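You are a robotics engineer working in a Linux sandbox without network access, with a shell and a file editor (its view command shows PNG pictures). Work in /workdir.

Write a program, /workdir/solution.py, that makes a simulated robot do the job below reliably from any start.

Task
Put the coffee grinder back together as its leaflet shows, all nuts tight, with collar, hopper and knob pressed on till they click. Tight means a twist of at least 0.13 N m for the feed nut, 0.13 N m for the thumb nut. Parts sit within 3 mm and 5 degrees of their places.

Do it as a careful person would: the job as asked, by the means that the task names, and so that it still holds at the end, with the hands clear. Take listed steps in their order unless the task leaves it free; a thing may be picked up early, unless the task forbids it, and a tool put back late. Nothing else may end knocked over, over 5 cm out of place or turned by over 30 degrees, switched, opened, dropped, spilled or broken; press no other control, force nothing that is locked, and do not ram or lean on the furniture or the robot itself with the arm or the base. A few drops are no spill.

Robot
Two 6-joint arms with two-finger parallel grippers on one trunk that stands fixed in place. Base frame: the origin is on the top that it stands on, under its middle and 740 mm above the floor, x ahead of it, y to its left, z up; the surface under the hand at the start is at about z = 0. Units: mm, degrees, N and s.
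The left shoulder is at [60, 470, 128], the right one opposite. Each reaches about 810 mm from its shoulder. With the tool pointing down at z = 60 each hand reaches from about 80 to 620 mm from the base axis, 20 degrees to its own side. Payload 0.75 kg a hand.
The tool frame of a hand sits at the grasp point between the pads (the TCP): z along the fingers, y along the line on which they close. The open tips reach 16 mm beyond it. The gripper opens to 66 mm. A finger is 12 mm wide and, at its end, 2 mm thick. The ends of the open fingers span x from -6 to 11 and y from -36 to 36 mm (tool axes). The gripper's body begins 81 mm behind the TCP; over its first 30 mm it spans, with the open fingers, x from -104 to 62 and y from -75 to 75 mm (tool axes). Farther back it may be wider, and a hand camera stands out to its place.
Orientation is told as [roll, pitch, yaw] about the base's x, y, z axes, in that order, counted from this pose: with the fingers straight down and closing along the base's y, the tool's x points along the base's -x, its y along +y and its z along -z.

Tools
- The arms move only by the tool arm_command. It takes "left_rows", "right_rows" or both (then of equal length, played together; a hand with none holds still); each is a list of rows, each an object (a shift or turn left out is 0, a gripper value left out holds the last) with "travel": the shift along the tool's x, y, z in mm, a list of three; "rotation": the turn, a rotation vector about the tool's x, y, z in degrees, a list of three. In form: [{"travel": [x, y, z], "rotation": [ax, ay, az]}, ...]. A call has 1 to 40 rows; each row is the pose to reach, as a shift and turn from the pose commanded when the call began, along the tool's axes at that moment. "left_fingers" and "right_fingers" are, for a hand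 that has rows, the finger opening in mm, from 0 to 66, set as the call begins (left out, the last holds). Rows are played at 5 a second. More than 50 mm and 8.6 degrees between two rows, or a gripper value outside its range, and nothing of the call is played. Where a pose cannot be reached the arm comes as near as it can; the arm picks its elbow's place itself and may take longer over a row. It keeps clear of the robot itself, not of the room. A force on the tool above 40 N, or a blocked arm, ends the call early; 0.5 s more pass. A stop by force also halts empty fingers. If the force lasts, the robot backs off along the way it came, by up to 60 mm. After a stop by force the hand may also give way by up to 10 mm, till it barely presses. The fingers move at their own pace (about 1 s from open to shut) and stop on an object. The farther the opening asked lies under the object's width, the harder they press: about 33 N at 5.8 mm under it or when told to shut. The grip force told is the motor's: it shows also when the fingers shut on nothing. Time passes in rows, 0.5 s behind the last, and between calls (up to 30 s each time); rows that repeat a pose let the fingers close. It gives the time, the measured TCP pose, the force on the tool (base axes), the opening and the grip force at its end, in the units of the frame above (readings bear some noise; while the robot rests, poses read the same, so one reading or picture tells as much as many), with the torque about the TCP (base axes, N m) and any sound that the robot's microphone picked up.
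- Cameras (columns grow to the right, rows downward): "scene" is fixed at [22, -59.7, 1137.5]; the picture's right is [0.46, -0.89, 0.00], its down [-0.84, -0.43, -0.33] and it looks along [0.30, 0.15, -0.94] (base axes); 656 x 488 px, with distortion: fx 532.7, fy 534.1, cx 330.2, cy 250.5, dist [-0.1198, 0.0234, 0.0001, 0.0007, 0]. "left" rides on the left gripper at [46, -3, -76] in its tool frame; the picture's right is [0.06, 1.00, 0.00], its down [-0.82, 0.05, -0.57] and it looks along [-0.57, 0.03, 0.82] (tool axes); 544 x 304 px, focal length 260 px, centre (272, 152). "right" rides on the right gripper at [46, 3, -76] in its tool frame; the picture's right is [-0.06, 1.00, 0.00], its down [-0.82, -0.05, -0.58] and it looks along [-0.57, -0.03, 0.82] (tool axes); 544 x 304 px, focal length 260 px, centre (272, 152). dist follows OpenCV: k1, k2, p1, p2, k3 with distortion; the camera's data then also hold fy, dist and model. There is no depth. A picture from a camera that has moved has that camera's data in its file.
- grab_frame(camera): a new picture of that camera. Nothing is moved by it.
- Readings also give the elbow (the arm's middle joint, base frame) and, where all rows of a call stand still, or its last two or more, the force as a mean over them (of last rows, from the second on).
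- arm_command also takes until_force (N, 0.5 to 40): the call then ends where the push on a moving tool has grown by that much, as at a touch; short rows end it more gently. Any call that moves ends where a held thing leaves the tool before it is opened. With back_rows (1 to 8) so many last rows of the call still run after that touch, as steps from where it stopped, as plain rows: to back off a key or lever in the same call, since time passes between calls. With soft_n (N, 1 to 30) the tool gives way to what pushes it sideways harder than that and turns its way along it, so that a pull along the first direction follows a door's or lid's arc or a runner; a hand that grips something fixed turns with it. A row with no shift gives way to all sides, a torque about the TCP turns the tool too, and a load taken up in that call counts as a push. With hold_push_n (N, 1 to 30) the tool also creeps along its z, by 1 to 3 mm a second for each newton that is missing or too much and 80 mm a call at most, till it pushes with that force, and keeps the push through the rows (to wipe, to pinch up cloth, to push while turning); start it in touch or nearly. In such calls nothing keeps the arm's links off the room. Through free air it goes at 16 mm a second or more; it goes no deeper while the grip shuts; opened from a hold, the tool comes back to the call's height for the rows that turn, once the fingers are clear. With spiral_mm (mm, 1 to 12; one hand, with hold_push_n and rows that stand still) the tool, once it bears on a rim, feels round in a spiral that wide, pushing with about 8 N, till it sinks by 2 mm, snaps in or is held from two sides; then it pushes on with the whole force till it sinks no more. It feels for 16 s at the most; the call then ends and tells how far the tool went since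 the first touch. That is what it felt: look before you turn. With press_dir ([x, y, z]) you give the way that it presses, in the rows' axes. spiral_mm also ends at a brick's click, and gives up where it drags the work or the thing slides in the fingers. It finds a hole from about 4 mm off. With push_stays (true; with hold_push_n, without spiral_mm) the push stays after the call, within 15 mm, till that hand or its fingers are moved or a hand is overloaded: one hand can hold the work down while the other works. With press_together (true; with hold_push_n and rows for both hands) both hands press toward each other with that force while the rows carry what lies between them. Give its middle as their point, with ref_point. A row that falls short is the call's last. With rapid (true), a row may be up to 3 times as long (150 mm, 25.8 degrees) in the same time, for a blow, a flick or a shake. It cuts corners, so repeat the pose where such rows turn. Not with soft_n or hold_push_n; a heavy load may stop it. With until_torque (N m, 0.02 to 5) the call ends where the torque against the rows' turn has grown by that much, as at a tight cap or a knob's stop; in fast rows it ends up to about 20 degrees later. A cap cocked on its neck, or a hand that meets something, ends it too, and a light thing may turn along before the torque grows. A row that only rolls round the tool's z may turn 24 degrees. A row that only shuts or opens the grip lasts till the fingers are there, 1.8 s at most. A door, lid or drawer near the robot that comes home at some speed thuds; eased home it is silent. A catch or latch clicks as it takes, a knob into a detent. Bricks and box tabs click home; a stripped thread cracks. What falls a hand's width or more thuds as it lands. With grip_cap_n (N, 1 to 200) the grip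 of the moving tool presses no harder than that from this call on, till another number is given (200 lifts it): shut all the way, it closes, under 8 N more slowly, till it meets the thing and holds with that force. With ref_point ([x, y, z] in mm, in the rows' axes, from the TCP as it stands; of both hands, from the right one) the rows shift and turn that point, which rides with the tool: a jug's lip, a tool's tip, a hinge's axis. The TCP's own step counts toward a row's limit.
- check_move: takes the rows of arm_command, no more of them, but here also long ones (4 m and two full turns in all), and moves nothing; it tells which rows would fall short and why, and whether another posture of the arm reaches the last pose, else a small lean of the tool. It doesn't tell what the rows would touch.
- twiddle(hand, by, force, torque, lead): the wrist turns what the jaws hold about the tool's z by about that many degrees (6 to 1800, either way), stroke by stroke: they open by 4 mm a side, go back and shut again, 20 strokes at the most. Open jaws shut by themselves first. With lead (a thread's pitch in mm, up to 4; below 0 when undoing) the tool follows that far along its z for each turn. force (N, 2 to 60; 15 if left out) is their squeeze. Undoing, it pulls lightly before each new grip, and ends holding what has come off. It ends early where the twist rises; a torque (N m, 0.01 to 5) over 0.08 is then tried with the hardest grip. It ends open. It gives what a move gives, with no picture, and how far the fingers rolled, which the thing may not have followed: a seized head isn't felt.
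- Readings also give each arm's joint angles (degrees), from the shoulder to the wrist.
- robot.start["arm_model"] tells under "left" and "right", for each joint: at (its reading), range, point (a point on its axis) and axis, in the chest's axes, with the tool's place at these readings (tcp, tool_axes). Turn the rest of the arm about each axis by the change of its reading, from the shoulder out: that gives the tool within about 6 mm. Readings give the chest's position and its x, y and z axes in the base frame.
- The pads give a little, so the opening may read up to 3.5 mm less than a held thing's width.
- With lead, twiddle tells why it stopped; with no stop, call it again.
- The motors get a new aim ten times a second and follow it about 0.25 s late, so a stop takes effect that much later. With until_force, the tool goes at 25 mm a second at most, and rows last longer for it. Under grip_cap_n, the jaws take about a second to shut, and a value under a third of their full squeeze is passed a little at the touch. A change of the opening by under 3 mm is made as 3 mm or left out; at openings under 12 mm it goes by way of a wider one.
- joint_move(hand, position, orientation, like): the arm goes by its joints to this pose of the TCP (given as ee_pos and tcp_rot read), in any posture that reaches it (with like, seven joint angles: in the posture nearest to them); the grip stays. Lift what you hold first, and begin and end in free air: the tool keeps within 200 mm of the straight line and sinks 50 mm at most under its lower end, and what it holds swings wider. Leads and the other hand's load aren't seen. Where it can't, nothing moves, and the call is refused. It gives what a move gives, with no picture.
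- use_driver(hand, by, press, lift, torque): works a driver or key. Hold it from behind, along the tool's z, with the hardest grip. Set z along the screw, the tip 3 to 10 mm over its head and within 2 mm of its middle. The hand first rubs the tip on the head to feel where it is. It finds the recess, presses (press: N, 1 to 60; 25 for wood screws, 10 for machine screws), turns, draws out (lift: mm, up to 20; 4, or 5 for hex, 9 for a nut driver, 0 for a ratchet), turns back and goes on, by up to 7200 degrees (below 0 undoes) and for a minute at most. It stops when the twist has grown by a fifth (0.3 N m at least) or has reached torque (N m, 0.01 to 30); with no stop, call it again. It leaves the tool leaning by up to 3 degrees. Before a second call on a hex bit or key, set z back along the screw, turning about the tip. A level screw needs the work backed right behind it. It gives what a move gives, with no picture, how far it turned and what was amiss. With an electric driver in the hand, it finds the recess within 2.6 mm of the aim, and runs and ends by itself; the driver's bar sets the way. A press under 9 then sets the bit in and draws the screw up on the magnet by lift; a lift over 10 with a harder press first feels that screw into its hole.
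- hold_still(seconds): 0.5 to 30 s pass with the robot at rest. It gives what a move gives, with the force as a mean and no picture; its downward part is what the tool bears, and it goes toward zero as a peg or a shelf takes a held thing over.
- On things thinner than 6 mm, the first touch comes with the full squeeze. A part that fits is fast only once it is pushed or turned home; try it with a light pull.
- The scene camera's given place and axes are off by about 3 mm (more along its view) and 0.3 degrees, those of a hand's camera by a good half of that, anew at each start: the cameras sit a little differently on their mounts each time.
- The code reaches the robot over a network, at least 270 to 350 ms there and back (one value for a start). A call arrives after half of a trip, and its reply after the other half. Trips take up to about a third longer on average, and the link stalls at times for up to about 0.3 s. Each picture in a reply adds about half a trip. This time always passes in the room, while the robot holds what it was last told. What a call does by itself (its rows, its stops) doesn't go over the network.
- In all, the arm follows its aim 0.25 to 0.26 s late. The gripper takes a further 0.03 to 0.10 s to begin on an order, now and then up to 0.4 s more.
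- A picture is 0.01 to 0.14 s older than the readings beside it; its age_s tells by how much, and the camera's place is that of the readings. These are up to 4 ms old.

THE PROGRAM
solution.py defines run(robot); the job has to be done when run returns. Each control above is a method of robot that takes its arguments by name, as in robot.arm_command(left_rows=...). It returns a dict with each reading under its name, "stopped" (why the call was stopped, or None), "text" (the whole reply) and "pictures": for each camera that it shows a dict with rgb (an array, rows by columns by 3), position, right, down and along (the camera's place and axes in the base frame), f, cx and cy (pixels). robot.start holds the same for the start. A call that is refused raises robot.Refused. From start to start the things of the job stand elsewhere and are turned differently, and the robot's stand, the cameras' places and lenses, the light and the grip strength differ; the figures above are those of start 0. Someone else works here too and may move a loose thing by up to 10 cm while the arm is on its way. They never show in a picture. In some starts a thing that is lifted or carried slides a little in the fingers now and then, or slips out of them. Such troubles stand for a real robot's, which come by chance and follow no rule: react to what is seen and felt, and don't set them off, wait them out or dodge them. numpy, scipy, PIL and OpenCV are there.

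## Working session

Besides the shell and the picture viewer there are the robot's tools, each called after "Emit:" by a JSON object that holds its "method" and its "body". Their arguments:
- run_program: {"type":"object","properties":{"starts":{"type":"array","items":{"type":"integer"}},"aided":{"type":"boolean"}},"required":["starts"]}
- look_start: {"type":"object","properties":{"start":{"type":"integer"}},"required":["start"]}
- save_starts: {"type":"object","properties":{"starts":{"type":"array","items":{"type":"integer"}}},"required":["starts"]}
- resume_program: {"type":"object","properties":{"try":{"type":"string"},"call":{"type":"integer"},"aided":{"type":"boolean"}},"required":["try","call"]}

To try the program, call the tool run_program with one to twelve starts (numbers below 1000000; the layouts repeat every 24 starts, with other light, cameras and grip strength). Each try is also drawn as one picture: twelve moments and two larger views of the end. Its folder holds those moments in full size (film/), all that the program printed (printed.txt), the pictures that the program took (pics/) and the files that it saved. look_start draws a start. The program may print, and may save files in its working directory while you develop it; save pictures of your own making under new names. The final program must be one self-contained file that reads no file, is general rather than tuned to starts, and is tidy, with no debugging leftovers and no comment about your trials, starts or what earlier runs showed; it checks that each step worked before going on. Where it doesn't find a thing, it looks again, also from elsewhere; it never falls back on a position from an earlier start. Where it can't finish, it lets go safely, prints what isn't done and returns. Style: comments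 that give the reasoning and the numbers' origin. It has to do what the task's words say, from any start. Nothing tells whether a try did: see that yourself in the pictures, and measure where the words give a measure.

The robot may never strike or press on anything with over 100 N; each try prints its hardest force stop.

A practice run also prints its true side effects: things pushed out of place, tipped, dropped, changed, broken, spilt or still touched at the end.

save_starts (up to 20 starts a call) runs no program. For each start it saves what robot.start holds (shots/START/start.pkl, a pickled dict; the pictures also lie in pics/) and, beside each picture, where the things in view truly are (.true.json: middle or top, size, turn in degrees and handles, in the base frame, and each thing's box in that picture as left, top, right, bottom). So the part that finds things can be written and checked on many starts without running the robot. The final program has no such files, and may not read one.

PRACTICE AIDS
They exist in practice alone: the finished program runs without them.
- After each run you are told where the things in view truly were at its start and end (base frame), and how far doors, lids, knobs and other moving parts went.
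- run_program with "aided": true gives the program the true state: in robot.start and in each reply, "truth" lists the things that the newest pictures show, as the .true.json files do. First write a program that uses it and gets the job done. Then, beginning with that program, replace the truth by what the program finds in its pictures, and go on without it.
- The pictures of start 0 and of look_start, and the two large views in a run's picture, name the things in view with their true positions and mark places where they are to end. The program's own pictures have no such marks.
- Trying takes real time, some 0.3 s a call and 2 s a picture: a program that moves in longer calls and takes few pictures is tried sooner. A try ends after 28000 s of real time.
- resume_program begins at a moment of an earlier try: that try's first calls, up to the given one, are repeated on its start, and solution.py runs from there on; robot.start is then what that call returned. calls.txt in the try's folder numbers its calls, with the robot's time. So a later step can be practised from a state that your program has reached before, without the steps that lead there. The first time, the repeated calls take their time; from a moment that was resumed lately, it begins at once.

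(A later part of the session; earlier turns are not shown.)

```bash
cd /workdir && cat src/i_job.py
```

```text
# ------------------------------------------------------------------- the job

# Where the hands look from, and their turn and lean there: five ways at each station show
# the whole table and bring out every joint's error.
STATIONS = {"left": ((250, 440), (430, 300), (180, 240), (290, 100)),
            "right": ((280, -280), (400, -170), (190, -150))}
GLANCES = ((-120, 5), (-65, -15), (-10, 10), (45, -12), (100, 12))
PARKS = {"left": pose((250, 410, 310), tool_axes(0)), "right": pose((250, -470, 310), tool_axes(0))}
# Till the room has been seen: everything under 200 mm, and the nearest that walls may be.
UNSEEN = Solids(STAND, [(pose((300, 0, 100)), (300, 700, 100)),
                        (pose((300, 675, 400)), (900, 100, 900)),
                        (pose((810, 0, 400)), (100, 900, 900))])


# With the hand upright over a stud, the elbow is nearly straight at 525 mm from the shoulder.
EASY_REACH = 512
# Where a part is aimed, try after try: the holes have a millimetre or so of play.
ASIDE = [0 * UP] * 2 + [1.4 * level(a) for a in (0, 120, 240)] + [
    2.4 * level(a) for a in (60, 180, 300, 0, 120, 240)]


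def farthest_stud(base):
    return np.linalg.norm(apply(base, [(*stud, 0) for stud in STUDS])[:, :2]
                          - SHOULDER["left"][:2], axis=1).max()


class Job:
    def __init__(self, robot):
        self.arms = [Arm(robot, side) for side in ("left", "right")]
        self.left, self.right = self.arms
        self.room, self.grinder, self.loose, self.rounds = UNSEEN, None, [], 0
        self.busy = self.right  # the arm that works over the table
        self.in_seat = False  # whether a mishap has left the next step's part in its seat

    def solids(self, without=None):
        around = self.room + Solids([c for thing in self.loose if thing is not without
                                     for c in thing.cylinders()])
        return around + self.grinder.solids() if self.grinder else around

    def surroundings(self):
        """The solids, with the next step's part as if it were in its seat already."""
        steps = STEPS[len(self.grinder.parts):][:1] if self.grinder else []
        return self.solids() + Solids([c for kind, seat in steps
                                       for c in kind.shape.cylinders(self.grinder.pose @ seat)])

    def park(self, arm):
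        if np.linalg.norm(arm.tool[:3, 3] - PARKS[arm.side][:3, 3]) > 40:
            arm.travel(PARKS[arm.side], self.surroundings(), 66)

    def use(self, arm):
        """Only one arm at a time works over the table."""
        for other in self.arms:
            if other is not arm:
                self.park(other)
        self.busy = arm

    # ---- looking

    def survey(self):
        """Pictures of the whole table; each round takes them from a little elsewhere."""
        views, solids = [], self.surroundings()
        aside = min(self.rounds, 1) * 25 * level(137 * self.rounds)
        self.rounds += 1
        for arm, mirror in ((self.right, 1), (self.left, -1)):
            self.use(arm)
            for k, station in enumerate(STATIONS[arm.side]):
                outward = heading(station - SHOULDER[arm.side][:2]) + 0.7 * aside[0]
                for turned, lean in GLANCES[::1 if k % 2 else -1]:
                    for height in (270, 310):
                        T = pose(aside + (*station, height), tool_axes(outward + mirror * turned, lean))
                        q = arm.solve(T)
                        if q is not None and arm.gap(q, solids, 66) > 15:
                            arm.travel(T, solids, 66)
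                            views.append(arm.look())
                            break
        return views

    def missing(self):
        """The kinds of the parts that are neither in the grinder nor known on the table."""
        wanted = [kind for kind, _ in STEPS[len(self.grinder.parts) + self.in_seat:]]
        for thing in self.loose:
            if thing.kind in wanted:
                wanted.remove(thing.kind)
        return wanted

    def lumps(self, table):
        """What lies on the job's side of the tape that nothing known accounts for."""
        return [(point, radius) for point, radius in table.blobs(self.solids())
                if radius < 70 and point[1] > self.tape - 60]

    def begin(self):
        """Learn the cameras' and the arms' errors, the room, and where everything is."""
        views = self.survey()
        for arm in self.arms:
            own = [view for view in views if view.arm is arm]
            seat_camera(arm, own)
            arm.white = np.median([np.median(view.rgb[view.free > 0], 0) for view in own], 0)
        calibrate(self.arms, views)
        table = TableMap(views)
        self.tape, self.room = table.room()
        self.grinder = Grinder(find_base(table, views, BASE))
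        self.loose = find_parts(table, self.lumps(table), views, [self.grinder.screen])
        refine(self.arms, views, self.grinder, self.loose)
        self.forget_unseen(views)
        for kind in self.missing():
            self.hunt(kind, table, views, self.grinder.pose[:3, 3])

    def forget_unseen(self, views):
        """Strike off the loose things that a survey doesn't show clearly where they are thought
        to be. Parts score 0.4 and more; the yellow tape, taken for brass, up to 0.3."""
        screens = [self.grinder.screen]
        for thing in list(self.loose):
            close = best_views(views, thing.middle, thing.shape.radius, screens, 6)
            score = close and search(thing.shape, [thing.pose], close, grid(3, 1), screens)[1]
            if close and (score < 0.37 or off_colour(thing.kind, thing.pose, close) > 2.5):
                note("gone", thing.kind.name, score)
                self.loose.remove(thing)

    def look_again(self, near):
        """Survey the table anew, for what has been moved or has fallen near a point."""
        views = self.survey()
        table = TableMap(views)
        self.grinder.pose = find_base(table, views, self.grinder.shape)
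        self.forget_unseen(views)
        self.in_seat = False
        for kind, seat in STEPS[len(self.grinder.parts):][:1]:
            self.in_seat = kind in self.missing() and self.shows_from_afar(kind, seat)
        for kind in self.missing():
            self.hunt(kind, table, views, near)

    def hunt(self, kind, table, views, near):
        """Look for one missing part: at the unknown lumps, then wherever else the map shows
        anything, as it may lie on or against other things. A match in the survey counts only
        once close pictures bear it out."""
        def by_distance(places):
            return sorted(places, key=lambda place: np.linalg.norm((place - near)[:2]))

        doubtful, refuted = [], []

        def borne_out(thing):
            if len(refuted) > 9 or any(np.linalg.norm(thing.middle - m) < 10 for m in refuted):
                return False
            refuted.append(thing.middle)
            return self.examine(kind, thing.middle)

        for place in (by_distance([point for point, _ in self.lumps(table)])
                      + by_distance(table.tiles(self.room))):
            if min(np.linalg.norm(place - shoulder) for shoulder in SHOULDER.values()) < 720:
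                score, T = find_fallen(kind, place, views, self.grinder, self.loose)
                note("hunt", kind.name, place, score)
                if score > 0.37 and borne_out(Thing(kind, T)):
                    return
                if score > 0.2:
                    doubtful.append((score, Thing(kind, T)))
        any(borne_out(thing) for _, thing in sorted(doubtful, key=lambda d: -d[0]))

    def examine(self, kind, point):
        """Take close pictures of a place. Where they show such a part, keep it in mind."""
        views = self.views_of(point, 4)
        score, T = find_fallen(kind, point, views, self.grinder, self.loose)
        note("examine", kind.name, point, len(views), score, *(() if T is None else (Thing(kind, T).middle, Thing(kind, T).tilt)),
             view=views[0] if views else None, items=[] if T is None else [(kind.shape, T)])
        if score > 0.33:
            self.loose.append(Thing(kind, T))
        return score > 0.33

    def locate(self, thing, view, reach=6):
        """Measure a loose thing anew in a close picture."""
        screens = [self.grinder.screen] + [
            other.screen for other in self.loose
            if other is not thing and np.linalg.norm(other.middle - thing.middle) < 120]
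        poses = [thing.pose]
        if 6 < thing.tilt < 174 or not thing.kind.round:
            yaws = [-10, -5, 0, 5, 10]
            if abs(thing.tilt - 90) < 12 and not thing.kind.plain:
                yaws += [170, 180, 190]  # from afar, its ends may have been mixed up
            poses = [pose(thing.middle, turn(yaw * UP)) @ shifted(thing.pose, -thing.middle)
                     for yaw in yaws]
        T, score = search(thing.shape, poses, [view], grid(reach, 1), screens)
        T, share, _ = fit(thing.shape, T, [view], (2, 2, 0.3, 0, 0, 4), screens)
        note("locate", thing.kind.name, score, share, T[:3, 3] - thing.pose[:3, 3],
             off_colour(thing.kind, T, [view]), view=view, items=[(thing.shape, T)])
        if min(score, share) < 0.25:
            raise Failed(f"the {thing.kind.name} is not where it was")
        thing.pose = T

    def locate_grinder(self, views, screens=(), reach=14, swing=9):
        """Measure the grinder anew. It is taken to have been pushed aside, by up to that reach
        and swing, only where the pictures agree clearly better with that."""
        grinder = self.grinder
        if sum(len(outline_in(view, *grinder.screen, screens)[0]) for view in views) < 40:
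            return  # too little of it is in view to tell anything
        middle = grinder.pose @ pose(PLATE_MIDDLE)
        T, score = search(grinder.shape, [grinder.pose], views, grid(5, 1), screens)
        pushed = search(grinder.shape, [middle @ upright(0, 0, 0, yaw) @ pose(-PLATE_MIDDLE)
                                        for yaw in np.linspace(-swing, swing, 13)],
                        views, grid(reach, reach / 9), screens)
        if pushed[1] > max(score + 0.1, 0.38):
            T, score = pushed
        T, share, error = fit(grinder.shape, T, views, (2, 2, 0.5, 0, 0, 1), screens)
        note("grinder", score, share, T[:3, 3] - grinder.pose[:3, 3],
             wrap(heading(T[:, 0]) - heading(grinder.pose[:, 0])), error[[0, 1, 2, 5]], pushed[1],
             view=views[0], items=[(grinder.shape, T)] + list(screens), screens=screens)
        if score < 0.25:
            raise Failed("the grinder is not where it was")
        grinder.pose = T

    def views_of(self, point, count):
        """Up to that many close pictures of a point, from several sides."""
        solids, views, back = self.surroundings(), [], inv(self.grinder.pose)
        # The arm that is at work goes first, unless the point is far out for it.
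        for arm in sorted(self.arms, key=lambda arm: np.linalg.norm(point - SHOULDER[arm.side])
                          - 200 * (arm is self.busy)):
            outward = heading(point - SHOULDER[arm.side])
            for lean, turned in itertools.product((0, 15, -20, 30, 45), (0, 50, -50, 100, -100)):
                T = arm.aim(point, 200, tool_axes(outward + turned, lean))
                q, eye = arm.solve(T), apply(T, arm.mount[:3, 3])
                hidden = self.grinder.shape.hits(apply(back, eye), apply(back, [point]))[0] < 0.9
                if len(views) < count and q is not None and not hidden and arm.gap(q, solids, 66) > 15:
                    self.use(arm)
                    arm.travel(T, solids, 66)
                    views.append(arm.look())
            if len(views) > 1:
                break
        return views

    def measure_hold(self, arm, view, loose=False):
        """Measure where a part sits in the hand. Tells whether it is to be seen there.

        The pads keep it in their middle plane. Just taken, it still stands on the table and
        can only be a little aside. Once it hangs loose it may slide along the pads, mostly
        down, and swing or spin between them; one camera can't tell a small slide from a shift
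        aside, so the first measure holds till another agrees clearly better.
        """
        kind, now, across = arm.held.kind, view.tool @ arm.hold, view.tool[:3, 1]
        axes = np.column_stack([np.cross(across, UP), across, UP])
        if loose:
            pivot = apply(view.tool, GRIP)
            turns = np.array(list(itertools.product(
                range(-21, 22, 3), [0] if kind.round else range(-12, 13, 3))))
            shifts = np.array(list(itertools.product(np.arange(-5, 5.1, 0.5), [0], range(-12, 7))))
            costs = (np.abs(turns) @ [0.004, 0.003])[:, None] + np.abs(shifts) @ [0.03, 0, 0.006]
            T, score = search(kind.shape, [
                pose(pivot, turn(swing * across)) @ shifted(now, -pivot) @ upright(0, 0, 0, spin)
                for swing, spin in turns], [view], shifts @ axes.T, (), costs + 0.08 * (costs > 0))
            if np.allclose(T, now):
                note("held", kind.name, score, arm.width, view=view, items=[(kind.shape, T)])
                return score > 0.17
        else:
            T, _ = search(kind.shape, [now], [view], np.outer(np.arange(-3, 3.1, 0.5), axes[:, 0]))
        spread = (1, 0.5, 1.5, 1, 3, 1.5) if loose else (1.5, 0.5, 0.5, 0.7, 0.7, 1.5)
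        T, share, _ = fit(kind.shape, T, [view], spread, axes=axes)
        score = search(kind.shape, [T], [view], np.zeros((1, 3)))[1]
        note("hold", kind.name, score, share, (inv(view.tool) @ T - arm.hold)[:3, 3],
             turn_of((inv(view.tool) @ T)[:3, :3] @ arm.hold[:3, :3].T), arm.width, "SLID" * loose, view=view, items=[(kind.shape, T)])
        if score > 0.2:
            arm.carry(arm.held, inv(view.tool) @ T)
        return score > 0.2

    def shows(self, kind, seat, views):
        """Whether the pictures show such a part in its seat, or resting just over it."""
        grinder = self.grinder
        if not views:
            return False
        self.locate_grinder(views, [(kind.shape, grinder.pose @ seat)])
        poses = [grinder.pose @ shifted(seat, z * UP) for z in np.linspace(-1, kind.rest + 2, 4)]
        T, score = search(kind.shape, poses, views, grid(2, 0.5), [grinder.screen])
        T, share, _ = fit(kind.shape, T, views, (1, 1, 1, 1, 1, 1), [grinder.screen])
        note("inspect", kind.name, score, share, off_colour(kind, T, views), (inv(grinder.pose) @ T - seat)[:3, 3],
             angle_between(T[:3, 2], UP), view=views[0], items=[(kind.shape, T)], screens=[grinder.screen])
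        # Some empty seats have edges just where the part's would be, but not its colour.
        return score - 0.04 * max(off_colour(kind, T, views) - 1, 0) > 0.26 and share > 0.39

    def shows_from_afar(self, kind, seat):
        top = apply(self.grinder.pose @ seat, kind.shape.height * UP)
< truncated lines 277-423 >
...ots, tilt, solids)
                    _, goal = best_rest(arm, kind, tilt, places, solids, arm.hold, arm.width)
                    if goal is not None:
                        self.set_down(arm, goal)
                        break
                else:
                    raise Failed(f"there is no room to set the {kind.name} down")
            elif arm.gap(arm.q, self.solids(), arm.width) < 15:
                self.let_go(arm, min(66, arm.width + 6), -30 * arm.tool[:3, 2])
            arm.carry(None)

    # ---- making room for the nuts

    def plan_slide(self):
        """The best way to push the base toward the left shoulder: the hand's first pose, the
        shift, the room that this takes and the things that stand in it."""
        arm, grinder, plans = self.right, self.grinder, []
        fixed = self.room + grinder.solids()
        for angle, swung in itertools.product(range(80, 151, 10), (0, -12)):
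            way = level(angle)
            length = next((s for s in range(0, 200, 5) if farthest_stud(
                shifted(grinder.pose, s * way)) < EASY_REACH - 15), None)
            if length is None:
                continue
            # The open fingers cradle the tower 35 mm over the table, too low to tip the base;
            # the hand leans till its body clears the tower's top.
            R = tool_axes(angle + swung, 55)
            tool = pose(grinder.pose[:3, 3] - 51 * way + 35 * UP - R @ GRIP, R)
            stops = [s * way for s in np.linspace(0, length, 5)]
            plates = [shifted(grinder.pose @ pose(PLATE_MIDDLE), by) for by in stops]
            corners = apply(shifted(grinder.pose, stops[-1]), PLATE_CORNERS)
            good = min(merit(arm, [shifted(tool, by - 15 * way) for by in (0, 40 * UP)], fixed, 50, 5),
                       merit(arm, [shifted(tool, stops[-1])], self.room, 50, 5))
            good -= 0.3 * max(45 - self.room.gaps(np.column_stack([corners, np.zeros(4)])).min(), 0)
            if good > -np.inf:
                swept = (shadow([shifted(tool, by) for by in [-20 * way] + stops], 50)
                         + Solids(boxes=[(T, (*PLATE_HALF + 8, 200)) for T in plates]))
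                blocking = self.in_the_way(swept)
                plans.append((good - 5 * len(blocking) - 0.05 * length + 0.25 * swung,
                              tool, stops[-1], swept, blocking))
        if not plans:
            raise Failed("the base can't be pushed into the left hand's reach")
        return max(plans, key=lambda p: p[0])[1:]

    def slide_base(self):
        """A nut is turned with the hand upright, which shortens its reach. Where the studs are
        too far for that, the right hand pushes the base nearer."""
        for _ in range(14):
            if farthest_stud(self.grinder.pose) < EASY_REACH:
                return
            tool, shift, swept, blocking = self.plan_slide()
            note("slide", shift, heading(tool[:3, 2]), [t.kind.name for t in blocking])
            if blocking:
                self.stage(blocking[0], self.left, swept)
                continue
            arm, way = self.right, unit(shift)
            self.use(arm)
            arm.travel(shifted(tool, 40 * UP - 15 * way), self.solids(), 50)
            arm.line(shifted(tool, -12 * way), pace=0.4)
            mark(self, "push", tool=tool, shift=shift)
            gone, length = -8.0, np.linalg.norm(shift)
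            for _ in range(40):
                # Each call adds what the soft joints fell short by, till the base gives way.
                arm.line(shifted(tool, (gone + 12) * way), pace=0.3, strain=arm.strain)
                gone = (apply(arm.tool, GRIP) - apply(tool, GRIP)) @ way
                note("push", gone, apply(arm.tool, GRIP) - apply(tool, GRIP) - gone * way,
                     turn_of(arm.tool[:3, :3] @ tool[:3, :3].T), arm.force, np.degrees(arm.strain))
                if gone > length - 6 or np.linalg.norm(arm.force) > 36:
                    break
            self.grinder.pose = shifted(self.grinder.pose, apply(arm.tool, GRIP) * [1, 1, 0]
                                        + 50 * way - self.grinder.pose[:3, 3])
            arm.line(shifted(arm.tool, -16 * way), pace=0.3)
            arm.line(shifted(arm.tool, 50 * UP - 10 * way), pace=0.4)
            self.use(self.left)
            self.locate_grinder(self.views_of(apply(self.grinder.pose, TOWER_TOP * UP), 3),
                                reach=27, swing=21)
        raise Failed("the base can't be pushed into the left hand's reach")

    # ---- the leaflet's steps

    def worker(self, kind, seat):
        """The arm that suits a seat best, its merit with the best of holds, and its pose there."""
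        solids, plans = self.room + self.grinder.solids(), []
        for arm, lean in itertools.product(self.arms, (0,) if kind in NUTS else LEANS):
            hold = Grasp(Thing(kind, seat), 0, lean, kind.grip_height, kind.grip_width).hold
            plans.append((arm, *best_seating(arm, kind, self.grinder, seat, solids, hold, kind.grip_width)))
        # Most parts lie on the left hand's side.
        best = max(plans, key=lambda p: p[1] + 3 * (p[0] is self.left))
        if best[2] is None:
            raise Failed(f"no hand can get at the {kind.name}'s place")
        return best

    def fetch(self, arm, kind, seat, ideal):
        """Take a part of that kind in a way that suits its seat about as well as the ideal one.
        Returns the hand's pose at the seat."""
        for moves in range(7):
            things = [thing for thing in self.loose if thing.kind is kind]
            if not things:
                raise Failed(f"no {kind.name} is to be seen")
            plans = [(-np.inf, None, None)]
            for thing in (thing for thing in things if thing.tilt < 45):
                solids = self.solids(thing)
                options = [grasp for grasp in grasps(arm, thing, solids)
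                           if kind not in NUTS or thing.stands and not grasp.lean]
                plans.append(best_pair(options, functools.partial(
                    best_seating, arm, kind, self.grinder, seat, solids)))
            good, grasp, tool = max(plans, key=lambda p: p[0])
            # A poorer hold is put up with only where moving the part about has not helped.
            if grasp and (good - grasp.merit > ideal - 4.5 or moves > 1):
                note("fetch", kind.name, arm.side, good - grasp.merit, ideal, grasp.yaw, grasp.lean, grasp.merit,
                     heading(-tool[:, 0]))
                self.take(arm, grasp)
                return tool
            self.stage(min(things, key=lambda t: (
                not t.stands, np.linalg.norm(t.middle - SHOULDER[arm.side]))), arm)
        raise Failed(f"the {kind.name} can't be taken so that it can be put in")

    def sight(self, arm, seat, planned):
        """Measure the held part and the grinder in one picture, so that what the arm is off by
        cancels. Returns the hand's pose that seats the part."""
        view, kind = arm.look(), arm.held.kind
        seen = self.measure_hold(arm, view, loose=True)
        self.locate_grinder([view], [(kind.shape, view.tool @ arm.hold)])
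        tool = aligned(self.grinder.pose @ seat, arm.hold, planned, kind.round) @ inv(arm.hold)
        swing = angle_between(tool[:3, 2], planned[:3, 2])
        if not seen or swing > 15 or swing > 4 and not body_fits(tool, self.solids()):
            raise Failed(f"the {kind.name} has slipped too far in the fingers")
        return tool

    def insert(self, arm, seat, planned):
        """Lower the held part into its place; where it lands on a rim, try again a little aside.
        Returns how high over its seat it rests."""
        kind = arm.held.kind
        arm.travel(way_in(kind, self.grinder, planned)[0], self.solids())
        for aside in ASIDE:
            tool = shifted(self.sight(arm, seat, planned), aside)
            over = shifted(tool, (kind.entry + 4) * UP)
            arm.line(over, pace=0.4)
            arm.settle(over, arm.hold[:3, 3], 0.6, 2.0, 1.0, 6)
            note("over", (arm.tool - tool)[:3, 3], turn_of(arm.tool[:3, :3] @ tool[:3, :3].T))
            if kind is BURR:
                left = kind.rest + self.lower(arm, shifted(tool, kind.rest * UP), 0, 1)
            else:
                left = self.lower(arm, tool, kind.entry)
            note("rests", kind.name, left, arm.clicked)
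            # A plain part that is well into its place falls the rest of the way.
            if left < max(kind.rest + 2.2, 0 if kind.rest else min(kind.entry - 5, 7)):
                return left
            arm.line(shifted(over, 6 * UP), pace=0.4)
        raise Failed(f"the {kind.name} does not go into its place")

    def bear_down(self, arm, point):
        """Push harder and harder, till there is a click, the hand sinks without one, or the
        force is near the 40 N that stop the arm."""
        start, top = arm.q, arm.tool[2, 3]
        for force in (14, 18, 22, 26, 29, 31, 33, 33, 33):
            if arm.clicked or top - arm.tool[2, 3] > 4.5:
                return
            arm.push(force, point, start)
            note("press", force, arm.tool[2, 3] - top, arm.force, arm.clicked, np.degrees(arm.q - start))

    def press(self, arm, kind, seat):
        """Press the part in the hand home. Where it slides in the fingers before it clicks,
        their tips push on its top."""
        point, R = (self.grinder.pose @ seat)[:3, 3], arm.tool[:3, :3]
        self.bear_down(arm, point)
        if arm.clicked:
            return
        on_top = pose(point + (kind.rest + kind.shape.height) * UP - R @ TIPS, R)
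        over = shifted(on_top, 7 * UP)
        self.let_go(arm, min(66, kind.grip_width + 4), (over - arm.tool)[2, 3] * UP + 3 * UP)
        arm.fingers(kind.tips)
        arm.settle(over, TIPS, 0.6, 2.0, 1.0, 6)
        self.lower(arm, on_top, beyond=3)
        self.bear_down(arm, point)
        arm.line(shifted(on_top, 10 * UP), pace=0.4)
        if not arm.clicked:
            raise Failed(f"the {kind.name} does not click")

    def screw(self, arm, kind, seat, height):
        """Run down the nut that the hand holds on its thread, that high over its seat, and
        tighten it."""

        def grip_anew(at, point):
            arm.relax()
            arm.fingers(kind.grip_width + 9)
            arm.roll(at, 22)
            # The base creeps under the strokes, and the more so the farther off the grip is.
            nut = shifted(seat, max(height, 0) * UP)
            self.locate_grinder([arm.look()], [(kind.shape, self.grinder.pose @ nut)])
            R = tool_axes(heading(-arm.tool[:3, 0]))
            T = pose(apply(self.grinder.pose @ nut, kind.grip_height * UP) - R @ point, R)
            arm.settle(T, point, 0.8, 1.5, 1.5)
            arm.fingers(0)
            note("grip", inv(T)[:3] @ arm.tool[:, 3], arm.width)

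        arm.push(9, (self.grinder.pose @ seat)[:3, 3], arm.q)
        for _ in range(16):
            before = np.degrees(arm.q[5])
            seated = arm.roll(160, 16, until_torque=0.14)
            height -= PITCH * (np.degrees(arm.q[5]) - before) / 360
            note("stroke", np.degrees(arm.q[5]) - before, height, seated, arm.reply["left_torque"][2])
            if seated:
                # Off their middle the pads squeeze the nut out before the twist is reached.
                grip_anew(-50, GRIP)
                stopped = arm.roll(50, 3, GRIP, until_torque=0.18)
                note("tighten", np.degrees(arm.q[5]) + 50, stopped, arm.reply["left_torque"][2])
                if stopped and arm.twist(0.19, GRIP):
                    return
            grip_anew(-160, NUT_GRIP)
        raise Failed(f"the {kind.name} does not get tight")

    def put_in(self, kind, seat):
        """One step of the leaflet."""
        arm, ideal, tool = self.worker(kind, seat)
        opening = min(66, kind.grip_width + 4)
        swept = shadow(way_in(kind, self.grinder, tool), opening)
        for _ in range(6):
            for thing in self.in_the_way(swept)[:1]:
                self.stage(thing, arm, swept)
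        if not self.in_seat:
            tool = self.fetch(arm, kind, seat, ideal)
            mark(self, "fetched", tool=tool)
            height = self.insert(arm, seat, tool)
            arm.carry(None)  # whatever befalls now, the part stays where it is
        elif kind in NUTS or kind.tips:
            height = kind.rest / 2
            tool = shifted(tool, height * UP)
            self.use(arm)
            arm.travel(shifted(tool, 30 * UP), self.solids(), opening + 4)
            arm.line(shifted(tool, 5 * UP), pace=0.3)
            arm.settle(tool, GRIP, 0.8, 1.5, 1.5)
            arm.fingers(0)
        else:
            return self.tick_off(kind, seat)
        mark(self, "touch", left=height)
        if kind in NUTS:
            self.screw(arm, kind, seat, height)
        elif kind.tips:
            self.press(arm, kind, seat)
        self.let_go(arm, opening, way_out(kind, arm.tool))
        solids = self.surroundings()
        arm.fingers(next((width for width in (66, 54, 42) if arm.gap(arm.q, solids, width) > 6), opening))
        if not (self.shows(kind, seat, [arm.look()]) or self.shows_from_afar(kind, seat)):
            raise Failed(f"the {kind.name} is not to be seen in its place")
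        self.tick_off(kind, seat)

    def tick_off(self, kind, seat):
        self.grinder.add(Thing(kind, seat))
        self.in_seat = self.left.clicked = self.right.clicked = False
        mark(self, "seated")

    def persist(self, step, *arguments):
        """Do a step; after a mishap, look round and begin it anew."""
        near = None
        for tries_left in range(5, -1, -1):
            try:
                if near is not None:
                    self.free_hands()
                    self.look_again(near)
                    mark(self, "again")
                return step(*arguments)
            except Failed as mishap:
                note("MISHAP", mishap)
                if not tries_left:
                    raise
                print(f"Looking again: {mishap}.")
                near = self.busy.tool[:3, 3]
                mark(self, "mishap", near=near)

    def assemble(self):
        self.persist(self.slide_base)
        for kind, seat in STEPS[len(self.grinder.parts):]:
            self.persist(self.put_in, kind, seat)

    def withdraw(self):
        self.free_hands()
        for arm in self.arms:
            self.park(arm)


def run(robot):
    job = Job(robot)
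    try:
        job.begin()
        mark(job, "begun")
        job.assemble()
        print("The grinder is put together.")
    except Failed as trouble:
        done = len(job.grinder.parts) if job.grinder else 0
        print(f"Stopped: {trouble}. Not put in:", ", ".join(kind.name for kind, _ in STEPS[done:]))
    try:
        job.withdraw()
    except Failed as trouble:
        print(f"The hands are not clear: {trouble}.")
```

```bash
cd /workdir && sed -n 270,430p src/i_job.py
```

```text
        note("inspect", kind.name, score, share, off_colour(kind, T, views), (inv(grinder.pose) @ T - seat)[:3, 3],
             angle_between(T[:3, 2], UP), view=views[0], items=[(kind.shape, T)], screens=[grinder.screen])
        # Some empty seats have edges just where the part's would be, but not its colour.
        return score - 0.04 * max(off_colour(kind, T, views) - 1, 0) > 0.26 and share > 0.39

    def shows_from_afar(self, kind, seat):
        top = apply(self.grinder.pose @ seat, kind.shape.height * UP)
        return self.shows(kind, seat, self.views_of(top, 3))

    # ---- taking and setting down

    def take(self, arm, grasp):
        """Pick a loose thing up, unless it proves to lie the other way round. Tells which."""
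        thing, axis = grasp.thing, grasp.thing.pose[:3, 2]
        self.use(arm)
        arm.travel(grasp.backed(), self.solids(), grasp.opening)
        self.locate(thing, arm.look())
        if axis @ thing.pose[:3, 2] < 0:
            return False
        arm.line(grasp.backed(12))
        arm.settle(grasp.backed(12), GRIP, 1.5, 3.0, 2.0, 2)
        arm.line(grasp.tool, pace=0.3)
        arm.settle(grasp.tool, GRIP, 1.0, 0.9, 2.0, 3)
        arm.fingers(0)
        note("shut", arm.width, grasp.width, inv(grasp.tool)[:3] @ arm.tool[:, 3])
        if not -4 < arm.width - grasp.width < 2.5:
            thing.missed.append(grasp.tool[:3, :3])
            self.let_go(arm, grasp.opening, grasp.backed()[:3, 3] - arm.tool[:3, 3])
            raise Failed(f"the fingers did not close on the {thing.kind.name}")
        hold = inv(arm.tool) @ thing.pose
        hold[1, 3] -= apply(hold, [0, 0, grasp.height])[1]
        self.loose.remove(thing)
        arm.carry(thing, hold)
        self.measure_hold(arm, arm.look())
        arm.rise(30)
        return True

    def lower(self, arm, tool, entry=0.0, beyond=5.0):
        """Lower the hand toward a pose till it is there or rests on something. Returns the
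        height that is left.

        A millimetre of lead makes 0.8 N. The lead is short till the part is past the rim at
        that entry height: a harder push there would swing it round in the fingers.
        """
        left, resting_for = (arm.tool - tool)[2, 3], 0
        while resting_for < 2 and left > 0.5 - beyond:
            arm.sink(min(6 if left > entry - 3.5 else 11, left + beyond))
            before, left = left, (arm.tool - tool)[2, 3]
            note("lower", (arm.tool - tool)[:3, 3], arm.force)
            # On a rim the hand still creeps on, by a millimetre or so for each push.
            resting_for = resting_for + 1 if before - left < 1.4 else 0
            if resting_for and left < 1.5:
                break
        return left

    def let_go(self, arm, opening, way_out):
        arm.relax()
        arm.fingers(opening)
        arm.carry(None)
        arm.line(shifted(arm.tool, way_out), pace=0.4)

    def spots(self, arm, taker, thing, solids):
        """Bare places that both this arm and the taker reach well, the best first."""
        points = np.array([(x, y, 15, 0) for x in range(90, 480, 10) for y in range(-200, 560, 10)])
        room = np.minimum(solids.gaps(points), solids.gaps(points + [0, 0, thing.shape.height, 0]))
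        room -= thing.shape.radius
        own, far = (np.linalg.norm(points[:, :2] - SHOULDER[each.side][:2], axis=1)
                    for each in (arm, taker))
        good = (np.minimum(room, 70) - 0.25 * np.maximum(own - 470, 0) - 0.4 * np.maximum(far - 470, 0)
                - 0.5 * np.maximum(260 - far, 0)
                - 0.3 * np.maximum(180 - np.linalg.norm(points[:, :2], axis=1), 0)  # the pole
                - 0.03 * np.linalg.norm(points[:, :2] - thing.middle[:2], axis=1))
        found = []
        for k in np.argsort(-good):
            if room[k] > 20 and far[k] < 545 and all(
                    np.linalg.norm(points[k, :2] - other) > 45 for other, _ in found):
                found.append((points[k, :2], 0.1 * (good[k] - 70)))
                if len(found) == 12:
                    break
        return found

    def set_down(self, arm, goal):
        """Put what the hand holds on the table."""
        thing, planned = arm.held, goal @ inv(arm.hold)
        arm.travel(shifted(planned, 25 * UP), self.solids())
        self.measure_hold(arm, arm.look(), loose=True)
        tool = aligned(goal, arm.hold, arm.tool) @ inv(arm.hold)
        if not body_fits(tool, self.solids()):
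            note("no room for the slide")
            tool = planned  # there is no room to follow a swing: it is let down as it hangs
        arm.line(shifted(tool, 6 * UP), pace=0.4)
        arm.settle(shifted(tool, 6 * UP), GRIP, 2.0, 3.0, 1.5, 2)
        self.lower(arm, tool, beyond=2.5)
        thing.pose = on_table(thing.shape, shifted(goal, (arm.tool - tool)[:3, 3]))
        self.let_go(arm, min(66, arm.width + 11), -45 * arm.tool[:3, 2])
        if round(thing.tilt) in thing.kind.rests:
            self.loose.append(thing)
            return
        # It has tipped onto its foot, round the edge that touched the table.
        edge = min(thing.shape.rims[0], key=lambda point: apply(thing.pose, point)[2])
        foot = apply(thing.pose, edge) - np.hypot(*edge[:2]) * level(heading(thing.pose[:3, 2]))
        if not self.examine(thing.kind, foot + thing.shape.height / 2 * UP):
            raise Failed(f"the {thing.kind.name} is not where it was let go")

    def in_the_way(self, swept, but=None):
        return [thing for thing in self.loose if thing is not but
                and swept.gaps(moved(thing.pose, load_of(thing.shape, np.eye(4)))).min() < 8]

    def stage(self, thing, taker, keep_clear=Solids(), patience=2):
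        """One move toward having a thing stand where the taker can take it from above.

        Where no hand can stand it up at once, it is set on its edge, to tip onto its foot; else
        it is laid on its side, or as it lies, where the next move will be easy. Where no hand
        gets at it, a neighbour is moved away.
        """
        kind, solids, tilts = thing.kind, self.solids(thing), [0]
        if not thing.stands:
            tilts += kind.tips_back + ([] if kind.rim else [kind.rest_near(90)])
            tilts.append(kind.rest_near(thing.tilt))
        ways = [(arm, grasps(arm, thing, solids), self.spots(arm, taker, thing, solids + keep_clear))
                for arm in self.arms]
        for tilt in tilts:
            plans = [(-np.inf, None, None, None)]
            for arm, options, spots in (way for way in ways if way[1]):
                places = places_for(self.arms, kind, spots, tilt, solids)
                rate = functools.partial(best_rest, arm, kind, tilt, places, solids)
                plans.append((*best_pair(options, rate), arm))
            _, grasp, goal, arm = max(plans, key=lambda p: p[0])
            if grasp:
                note("stage", thing.kind.name, arm.side, _, grasp.yaw, grasp.lean, grasp.width, goal[:3, 3], tilt)
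                if self.take(arm, grasp):
                    self.set_down(arm, goal)
                return
        options = []
        for arm in self.arms if patience else ():
            for grasp in grasps(arm, thing, self.room + self.grinder.solids()):
                swept = shadow(grasp.way, grasp.opening)
                blocking = self.in_the_way(swept, thing)
                if blocking:
                    options.append((grasp.merit - 6 * len(blocking), blocking[0], swept))
        if not options:
            raise Failed(f"no hand can bring the {kind.name} nearer")
        _, neighbour, swept = max(options, key=lambda o: o[0])
        self.stage(neighbour, self.left, keep_clear + swept, patience - 1)

    def free_hands(self):
        """After a mishap: get clear of things, and set down what is still held."""
        for arm in self.arms:
            if arm.held and arm.width > 3:
                arm.rise(35)
                kind, solids = arm.held.kind, self.solids()
                spots = self.spots(arm, arm, arm.held, solids)
                for tilt in [0] + kind.tips_back + kind.rests[1:]:
                    places = places_for(self.arms, kind, spots, tilt, solids)
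                    _, goal = best_rest(arm, kind, tilt, places, solids, arm.hold, arm.width)
                    if goal is not None:
                        self.set_down(arm, goal)
                        break
                else:
                    raise Failed(f"there is no room to set the {kind.name} down")
            elif arm.gap(arm.q, self.solids(), arm.width) < 15:
```

```bash
cd /workdir && cat src/a_head.py src/b_camera.py src/c_room.py
```

```text
"""Put the coffee grinder back together, step by step as its leaflet shows.

Units are mm, degrees and newtons; joint angles alone are in radians. A pose is
a 4 x 4 matrix in the base frame.
"""
import functools
import itertools

import cv2
import numpy as np
from scipy.optimize import least_squares, linear_sum_assignment
from scipy.spatial.transform import Rotation


class Failed(Exception):
    """A step can't be done; the text says why."""


# ------------------------------------------------------------------ geometry

UP = np.array([0.0, 0.0, 1.0])
TOOL_DOWN = np.diag([-1.0, 1.0, -1.0])  # the tool's axes at roll = pitch = yaw = 0


def unit(v):
    return v / (np.linalg.norm(v, axis=-1, keepdims=True) + 1e-12)


def rot_y(a):
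    c, s = np.cos(a), np.sin(a)
    return np.array([[c, 0, s], [0, 1, 0], [-s, 0, c]])


def rot_z(a):
    c, s = np.cos(a), np.sin(a)
    return np.array([[c, -s, 0], [s, c, 0], [0, 0, 1]])


def turn(vector):
    """The rotation matrix of a rotation vector in degrees."""
    return cv2.Rodrigues(np.radians(np.asarray(vector, float)))[0]


def turn_of(R):
    """The rotation vector of a matrix, in degrees."""
    return Rotation.from_matrix(R).as_rotvec(degrees=True)


def pose(p=(0, 0, 0), R=np.eye(3)):
    T = np.eye(4)
    T[:3, :3], T[:3, 3] = R, p
    return T


def upright(x, y, z=0.0, yaw=0.0):
    return pose((x, y, z), rot_z(np.radians(yaw)))


def inv(T):
    return pose(-T[:3, :3].T @ T[:3, 3], T[:3, :3].T)


def apply(T, points):
    return np.asarray(points, float) @ T[:3, :3].T + T[:3, 3]


def shifted(T, by):
    return pose(T[:3, 3] + by, T[:3, :3])


def heading(v):
    return np.degrees(np.arctan2(v[1], v[0]))


def level(angle):
    """The level unit vector with that heading."""
    return np.array([np.cos(np.radians(angle)), np.sin(np.radians(angle)), 0.0])


def wrap(angle, period=360.0):
    return (angle + period / 2) % period - period / 2


def angle_between(a, b):
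    return np.degrees(np.arccos(np.clip(unit(a) @ unit(b), -1, 1)))


def tool_axes(yaw, lean=0.0):
    """Fingers down, closing level; lean > 0 swings the tips ahead, toward the yaw, and
    the camera, which rides behind them, down."""
    return rot_z(np.radians(yaw)) @ rot_y(np.radians(-lean)) @ TOOL_DOWN


# ---------------------------------------------------------------- kinematics
# Link lengths are those of robot.start["arm_model"] with all joints turned to zero.

SHOULDER = {"left": np.array([60.0, 470.0, 128.0]), "right": np.array([60.0, -470.0, 128.0])}
UPPER_ARM = np.array([59.55, 0.0, 300.0])
FOREARM = 300.0
HAND = 199.7  # wrist to TCP


def joints_of(side, angles):
    """Six angles from the seven told: the third is a dummy, and the left arm is mirrored."""
    q = np.radians(np.array(angles, float)[[0, 1, 3, 4, 5, 6]])
    if side == "left":
        q[[0, 3, 5]] *= -1
    return q


def links(side, q):
    """Elbow, wrist, tool pose and the six joint axes."""
    R1 = rot_z(q[0])
    R2 = R1 @ rot_y(q[1])
    R3 = R2 @ rot_y(q[2])
    R4 = R3 @ rot_z(q[3])
    R6 = R4 @ rot_y(q[4]) @ rot_z(q[5])
    elbow = SHOULDER[side] + R2 @ UPPER_ARM
    wrist = elbow + FOREARM * R3[:, 2]
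    axes = np.array([UP, R1[:, 1], R1[:, 1], R3[:, 2], R4[:, 1], R6[:, 2]])
    return elbow, wrist, pose(wrist + HAND * R6[:, 2], R6), axes


def forward(side, q):
    return links(side, q)[2]


def jacobian(side, q, point):
    """Shift (mm) of a point that rides with the tool, and turn (degrees), per joint."""
    elbow, wrist, _, axes = links(side, q)
    pivots = np.array([SHOULDER[side], SHOULDER[side], elbow, wrist, wrist, wrist])
    return np.vstack([np.cross(axes, point - pivots).T, np.degrees(axes.T)])


def inverse(side, T):
    """The joint angles with the elbow up and the wrist bent down, or None out of reach."""
    w = T[:3, 3] - HAND * T[:3, 2] - SHOULDER[side]
    upper, kink = np.linalg.norm(UPPER_ARM), np.arctan2(UPPER_ARM[0], UPPER_ARM[2])
    c = (w @ w - upper ** 2 - FOREARM ** 2) / (2 * upper * FOREARM)
    if abs(c) > 1:
        return None
    bend = np.arccos(c)
    waist = np.arctan2(w[1], w[0])
    shoulder = (np.arctan2(np.hypot(w[0], w[1]), w[2]) - kink
                - np.arctan2(FOREARM * np.sin(bend), upper + FOREARM * c))
    M = (rot_z(waist) @ rot_y(shoulder + bend + kink)).T @ T[:3, :3]
    return np.array([waist, shoulder, bend + kink, np.arctan2(M[1, 2], M[0, 2]),
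                     np.arccos(np.clip(M[2, 2], -1, 1)), np.arctan2(M[2, 1], -M[2, 0])])


# ------------------------------------------------------------------- cameras

# The corners of one finger in the tool frame, y counted from its pad, triangulated from
# hand pictures at several openings: the tip's two corners, points farther back on the
# two long edges, and the bulge on the camera's side.
TIP_NEAR, TIP_FAR = np.array([8.75, 0.07, 17.1]), np.array([-1.35, -0.13, 16.0])
BACK_NEAR, BACK_FAR = np.array([15.1, 18.5, -18.9]), np.array([-23.6, 6.1, -43.9])
FINGER_HULLS = (
    np.array([TIP_NEAR, TIP_FAR, BACK_FAR, (24, 18, -41), (26, 6, -46), (-26, 20, -46)]),
    np.array([(24, 18, -41), (27.4, 24, -46), (26.4, 6, -46), (30, 23, -57), (28, 6, -60),
              (20, 26, -69), (20, 6, -69), BACK_FAR]))


def finger_points(points, width, side):
    """Points of one finger (side is -1 or 1) in the tool frame at an opening."""
    return (points + [0, width / 2, 0]) * [1, side, 1]


class View:
    """A hand camera's picture. Its poses follow the arm's calibration as that improves."""

    def __init__(self, arm, picture):
        self.arm = arm
        self.rgb = np.asarray(picture["rgb"])
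        self.f = picture["f"]
        # Array indices count pixel middles, the told centre counts pixel corners.
        self.centre = np.array([picture["cx"], picture["cy"]]) - 0.5
        self.q, self.width = arm.q.copy(), arm.width
        # The arm may have crept a little since its last reading.
        self.creep = inv(forward(arm.side, self.q)) @ camera_pose(picture) @ inv(arm.told_mount)
        self.update()
        self.free = self.finger_mask()

    def update(self):
        self.tool = self.arm.pose_at(self.q) @ self.creep
        self.camera = self.tool @ self.arm.mount
        self.eye = self.camera[:3, 3]

    def smooth(self):
        return cv2.GaussianBlur(self.rgb.astype(np.float32), (0, 0), 0.6)

    def hue(self):
        """Each pixel's redness and blueness, as logarithms over the table's."""
        logs = np.log(self.smooth / self.arm.white + 0.05).astype(np.float32)
        return logs[..., ::2] - logs[..., 1:2]

    def grain(self):
        """Each pixel's edge direction, with its angle doubled, as long as the edge is clear."""
        gx, gy = (cv2.Sobel(self.smooth, -1, *d, scale=1 / 8) for d in ((1, 0), (0, 1)))
        xx, yy, xy = (cv2.GaussianBlur((a * b).sum(2), (0, 0), 0.7)
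                      for a, b in ((gx, gx), (gy, gy), (gx, gy)))
        floor = (3 + 0.025 * self.smooth.mean(2)) ** 2
        return np.dstack([xx - yy, 2 * xy]) * (self.free / (xx + yy + floor))[..., None]

    def project(self, points, camera=None):
        """Pixels and depths of points."""
        camera = self.camera if camera is None else camera
        c = (points - camera[:3, 3]) @ camera[:3, :3]
        return c[..., :2] / np.maximum(c[..., 2:], 1.0) * self.f + self.centre, c[..., 2]

    def rays(self, pixels):
        """Directions in the camera's own axes."""
        n = (np.asarray(pixels, float) - self.centre) / self.f
        return unit(np.concatenate([n, np.ones_like(n[..., :1])], -1))

    def finger_mask(self):
        """1 where no finger is in the way, with 3 px to spare."""
        mask = np.ones(self.rgb.shape[:2], np.uint8)
        for side, hull in itertools.product((-1, 1), FINGER_HULLS):
            uv, _ = self.project(finger_points(hull, self.width, side), self.arm.mount)
            cv2.fillConvexPoly(mask, cv2.convexHull(np.round(uv).astype(np.int32)), 0)
        return cv2.erode(mask, np.ones((7, 7), np.uint8))

    def sees(self, uv, border=2):
        """Which pixels lie in the picture and clear of the fingers."""
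        rows, cols = self.free.shape
        u, v = np.round(np.clip(uv, -1, cols)).astype(int).T
        inside = (u >= border) & (u < cols - border) & (v >= border) & (v < rows - border)
        return inside & (self.free[np.clip(v, 0, rows - 1), np.clip(u, 0, cols - 1)] > 0)


def camera_pose(picture):
    u, _, vt = np.linalg.svd(np.array([picture[k] for k in ("right", "down", "along")], float).T)
    return pose(picture["position"], u @ vt)


def sample(image, uv):
    """Bilinear values at an array of pixels (rows of points)."""
    uv = np.asarray(uv, np.float32)
    return cv2.remap(image, uv[..., 0], uv[..., 1], cv2.INTER_LINEAR,
                     borderMode=cv2.BORDER_REPLICATE)


# --------------------------------------------------------------- calibration
# The fingertips truly lie up to 6 degrees from where they are read. The error is steady,
# so it can be found from what the pictures share. An arm's errors, each with the spread
# that is to be expected: six joint offsets (degrees); the camera's shift from where the
# fingers put it (mm) and its turn; the shift and the tilt of the arm's own stand.
ERROR_SPREAD = np.array([1.0] * 3 + [3.0] * 3 + [0.4] * 3 + [0.2] * 3 + [2.0] * 3 + [0.4] * 2)


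def seat_camera(arm, views):
    """Find where the camera sits on its gripper from the fingers' outline.

    The fingers are alike in every picture and the background is not, so the mean
    picture shows their edges alone.
    """
    grey = cv2.GaussianBlur(np.mean([v.rgb.mean(2) for v in views], 0).astype(np.float32),
                            (0, 0), 0.7)
    view = views[0]
    edges = ((TIP_NEAR, BACK_NEAR, np.linspace(0.08, 0.8, 14)),
             (TIP_NEAR, TIP_FAR, np.linspace(0.2, 0.8, 5)),
             (TIP_FAR, BACK_FAR, np.linspace(0.05, 0.85, 16)))
    points = np.vstack([finger_points(a + np.outer(t, b - a), view.width, side)
                        for side in (-1, 1) for a, b, t in edges])
    along = np.vstack([np.tile((b - a) * [1, side, 1], (len(t), 1))
                       for side in (-1, 1) for a, b, t in edges])

    def pixels(shift, nudge=0.0):
        return view.project(points + nudge * along, shifted(arm.told_mount, shift))[0]

    shift = np.zeros(3)
    for reach in (20, 10, 5, 3):
        uv = pixels(shift)
        normal = unit((pixels(shift, 0.01) - uv)[:, ::-1] * [-1, 1])
        steps = np.arange(-reach, reach + 0.01, 0.25)
        slope = np.abs(np.gradient(sample(grey, uv[:, None] + normal[:, None] * steps[:, None]),
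                                   axis=1))
        found = uv + normal * steps[slope.argmax(1), None]
        shift = least_squares(lambda s: ((pixels(s) - found) * normal).sum(1), shift,
                              loss="cauchy", f_scale=reach / 8).x
    arm.camera_seat = shifted(arm.told_mount, shift)
    arm.set_errors(arm.errors)
    for view in views:
        view.free = view.finger_mask()


def set_all_errors(arms, views, errors):
    for arm, own in zip(arms, errors.reshape(len(arms), -1)):
        arm.set_errors(own.copy())
    for view in views:
        view.update()


def matched_rays(views):
    """For features found in two pictures: the pictures' numbers and the two rays."""
    sift = cv2.SIFT_create(500, contrastThreshold=0.015)
    found = []
    for view in views:
        keys, codes = sift.detectAndCompute(cv2.cvtColor(view.rgb, cv2.COLOR_RGB2GRAY),
                                            cv2.erode(view.free, np.ones((9, 9), np.uint8)))
        if len(keys) < 2:
            found.append(None)
            continue
        # SIFT's doubled picture puts its points a quarter pixel too far.
        found.append((view.rays(np.array([k.pt for k in keys]) - 0.25), unit(np.sqrt(codes))))
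    first, second, rays_a, rays_b = [], [], [], []
    for i, j in itertools.combinations([k for k, f in enumerate(found) if f], 2):
        gap = np.sqrt(np.maximum(2 - 2 * found[i][1] @ found[j][1].T, 0))
        best, two = gap.argmin(1), np.partition(gap, 1, axis=1)
        # Lowe's ratio test, both ways; 40 a pair keep the busy leaflets from ruling.
        good = np.flatnonzero((two[:, 0] < 0.8 * two[:, 1])
                              & (gap.argmin(0)[best] == np.arange(len(best))))
        good = good[np.argsort(two[good, 0] / two[good, 1])[:40]]
        first += [i] * len(good)
        second += [j] * len(good)
        rays_a += list(found[i][0][good])
        rays_b += list(found[j][0][best[good]])
    return np.array(first), np.array(second), np.array(rays_a), np.array(rays_b)


def calibrate(arms, views):
    """Set the arms' errors so that the rays of matched features meet.

    Returns the points where they meet.
    """
    first, second, rays_a, rays_b = matched_rays(views)
    spread = np.tile(ERROR_SPREAD, len(arms))

    def meet(x):
        set_all_errors(arms, views, x)
        cameras = np.array([view.camera for view in views])
        a = np.einsum("nij,nj->ni", cameras[first, :3, :3], rays_a)
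        b = np.einsum("nij,nj->ni", cameras[second, :3, :3], rays_b)
        baseline = cameras[second, :3, 3] - cameras[first, :3, 3]
        # Each ray's angle to the plane through the baseline and the other ray, in pixels.
        across_a, across_b = np.cross(baseline, a), np.cross(baseline, b)
        miss = (across_a * b).sum(1) / np.sqrt((across_a ** 2 + across_b ** 2).sum(1) + 1)
        normal = np.cross(a, b)
        depth = (across_b * normal).sum(1) / ((normal ** 2).sum(1) + 1e-9)
        return miss * views[0].f, cameras[first, :3, 3] + a * depth[:, None], depth

    x = np.zeros(len(spread))
    # The tolerance narrows from what 6 degrees make to the features' own scatter.
    for tolerance in (20, 12, 8, 5, 3, 2, 1.4, 1, 0.7, 0.5, 0.5, 0.5):
        miss, points, depth = meet(x)
        weight = (depth > 60) * (points[:, 2] > -30 - 5 * tolerance) / (
            1 + (miss / tolerance) ** 2) ** 2 / tolerance ** 2
        J = np.array([(meet(x + 1e-3 * e)[0] - miss) / 1e-3 for e in np.eye(len(x))]).T
        x -= np.linalg.solve(J.T @ (J * weight[:, None]) + np.diag(spread ** -2),
                             J.T @ (weight * miss) + x / spread ** 2)
    miss, points, depth = meet(x)
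    good = (np.abs(miss) < 1) & (depth > 60)
    return points[good]

# ----------------------------------------------------------------- obstacles
# The robot is a cloud of balls (rows of x, y, z, radius); the room is upright cylinders
# (rows of x, y, radius, bottom, top) and boxes (pose of the middle, half sizes).


def ball_grid(xs, ys, zs, radius):
    return np.array([(x, y, z, radius) for x in xs for y in ys for z in zs], float)


# A finger's cross-sections along the tool's z: (z, x from, x to, y from, y to, ball).
FINGER_SECTIONS = ((15.5, -1.4, 8.8, 0, 2, 1), (11, -3, 9.6, 0.4, 4, 1.5),
                   (5, -5, 10.7, 1, 7, 2), (-2, -8, 12, 1.8, 10.5, 3),
                   (-10, -11, 13.5, 2.6, 14.5, 4), (-19, -14.5, 15.5, 3.5, 19, 5),
                   (-30, -18.5, 20, 4.7, 21, 6), (-43, -24, 27, 6, 24, 8),
                   (-57, -26, 30, 6, 26, 9), (-72, -26, 24, 6, 28, 10))
FINGER_BALLS = np.vstack([ball_grid(np.linspace(x0 + r, x1 - r, 4), (y0 + r, y1 - r), [z], r)
                          for z, x0, x1, y0, y1, r in FINGER_SECTIONS])
# The body, after the robot's data: rail, camera, the block across from it, motor.
BODY_BALLS = np.vstack([ball_grid([-10, 10], np.linspace(-58, 58, 6), [-97], 18),
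                        ball_grid([44], [-6, 6], [-92], 19),
                        ball_grid([-86, -64, -42], [-10, 10], [-100, -116], 20),
                        ball_grid([0], [0], [-125, -160, -195], 38)])


def hand_balls(width):
    fingers = [(FINGER_BALLS + [0, width / 2, 0, 0]) * [1, side, 1, 1] for side in (-1, 1)]
    return np.vstack(fingers + [BODY_BALLS])


def moved(T, balls):
    return np.column_stack([apply(T, balls[:, :3]), balls[:, 3]])


# The scene camera's pole with its foot, and the two arms' feet. These are as wide as the
# robot itself takes them to be, after check_move.
STAND = [(0, 0, 55, 0, 120), (0, 0, 30, 0, 1200)] + [
    (*p[:2], radius, 0, top) for p in SHOULDER.values() for radius, top in ((119, 86), (65, 170))]


class Solids:
    def __init__(self, cylinders=(), boxes=()):
        self.cylinders = np.array(cylinders, float).reshape(-1, 5)
        self.boxes = list(boxes)

    def __add__(self, other):
        return Solids(np.vstack([self.cylinders, other.cylinders]), self.boxes + other.boxes)

    def gaps(self, balls):
        """Each ball's distance to the nearest solid, below zero where they overlap."""
        gap = np.full(len(balls), 500.0)
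        if len(self.cylinders):
            x, y, radius, bottom, top = self.cylinders.T
            out = np.hypot(balls[:, :1] - x, balls[:, 1:2] - y) - radius
            up = np.maximum(bottom - balls[:, 2:3], balls[:, 2:3] - top)
            gap = np.where((out > 0) & (up > 0), np.hypot(out, up), np.maximum(out, up)).min(1)
        for T, half in self.boxes:
            d = np.abs((balls[:, :3] - T[:3, 3]) @ T[:3, :3]) - half
            gap = np.minimum(gap, np.linalg.norm(np.maximum(d, 0), axis=1)
                             + np.minimum(d.max(1), 0))
        return gap - balls[:, 3]
```

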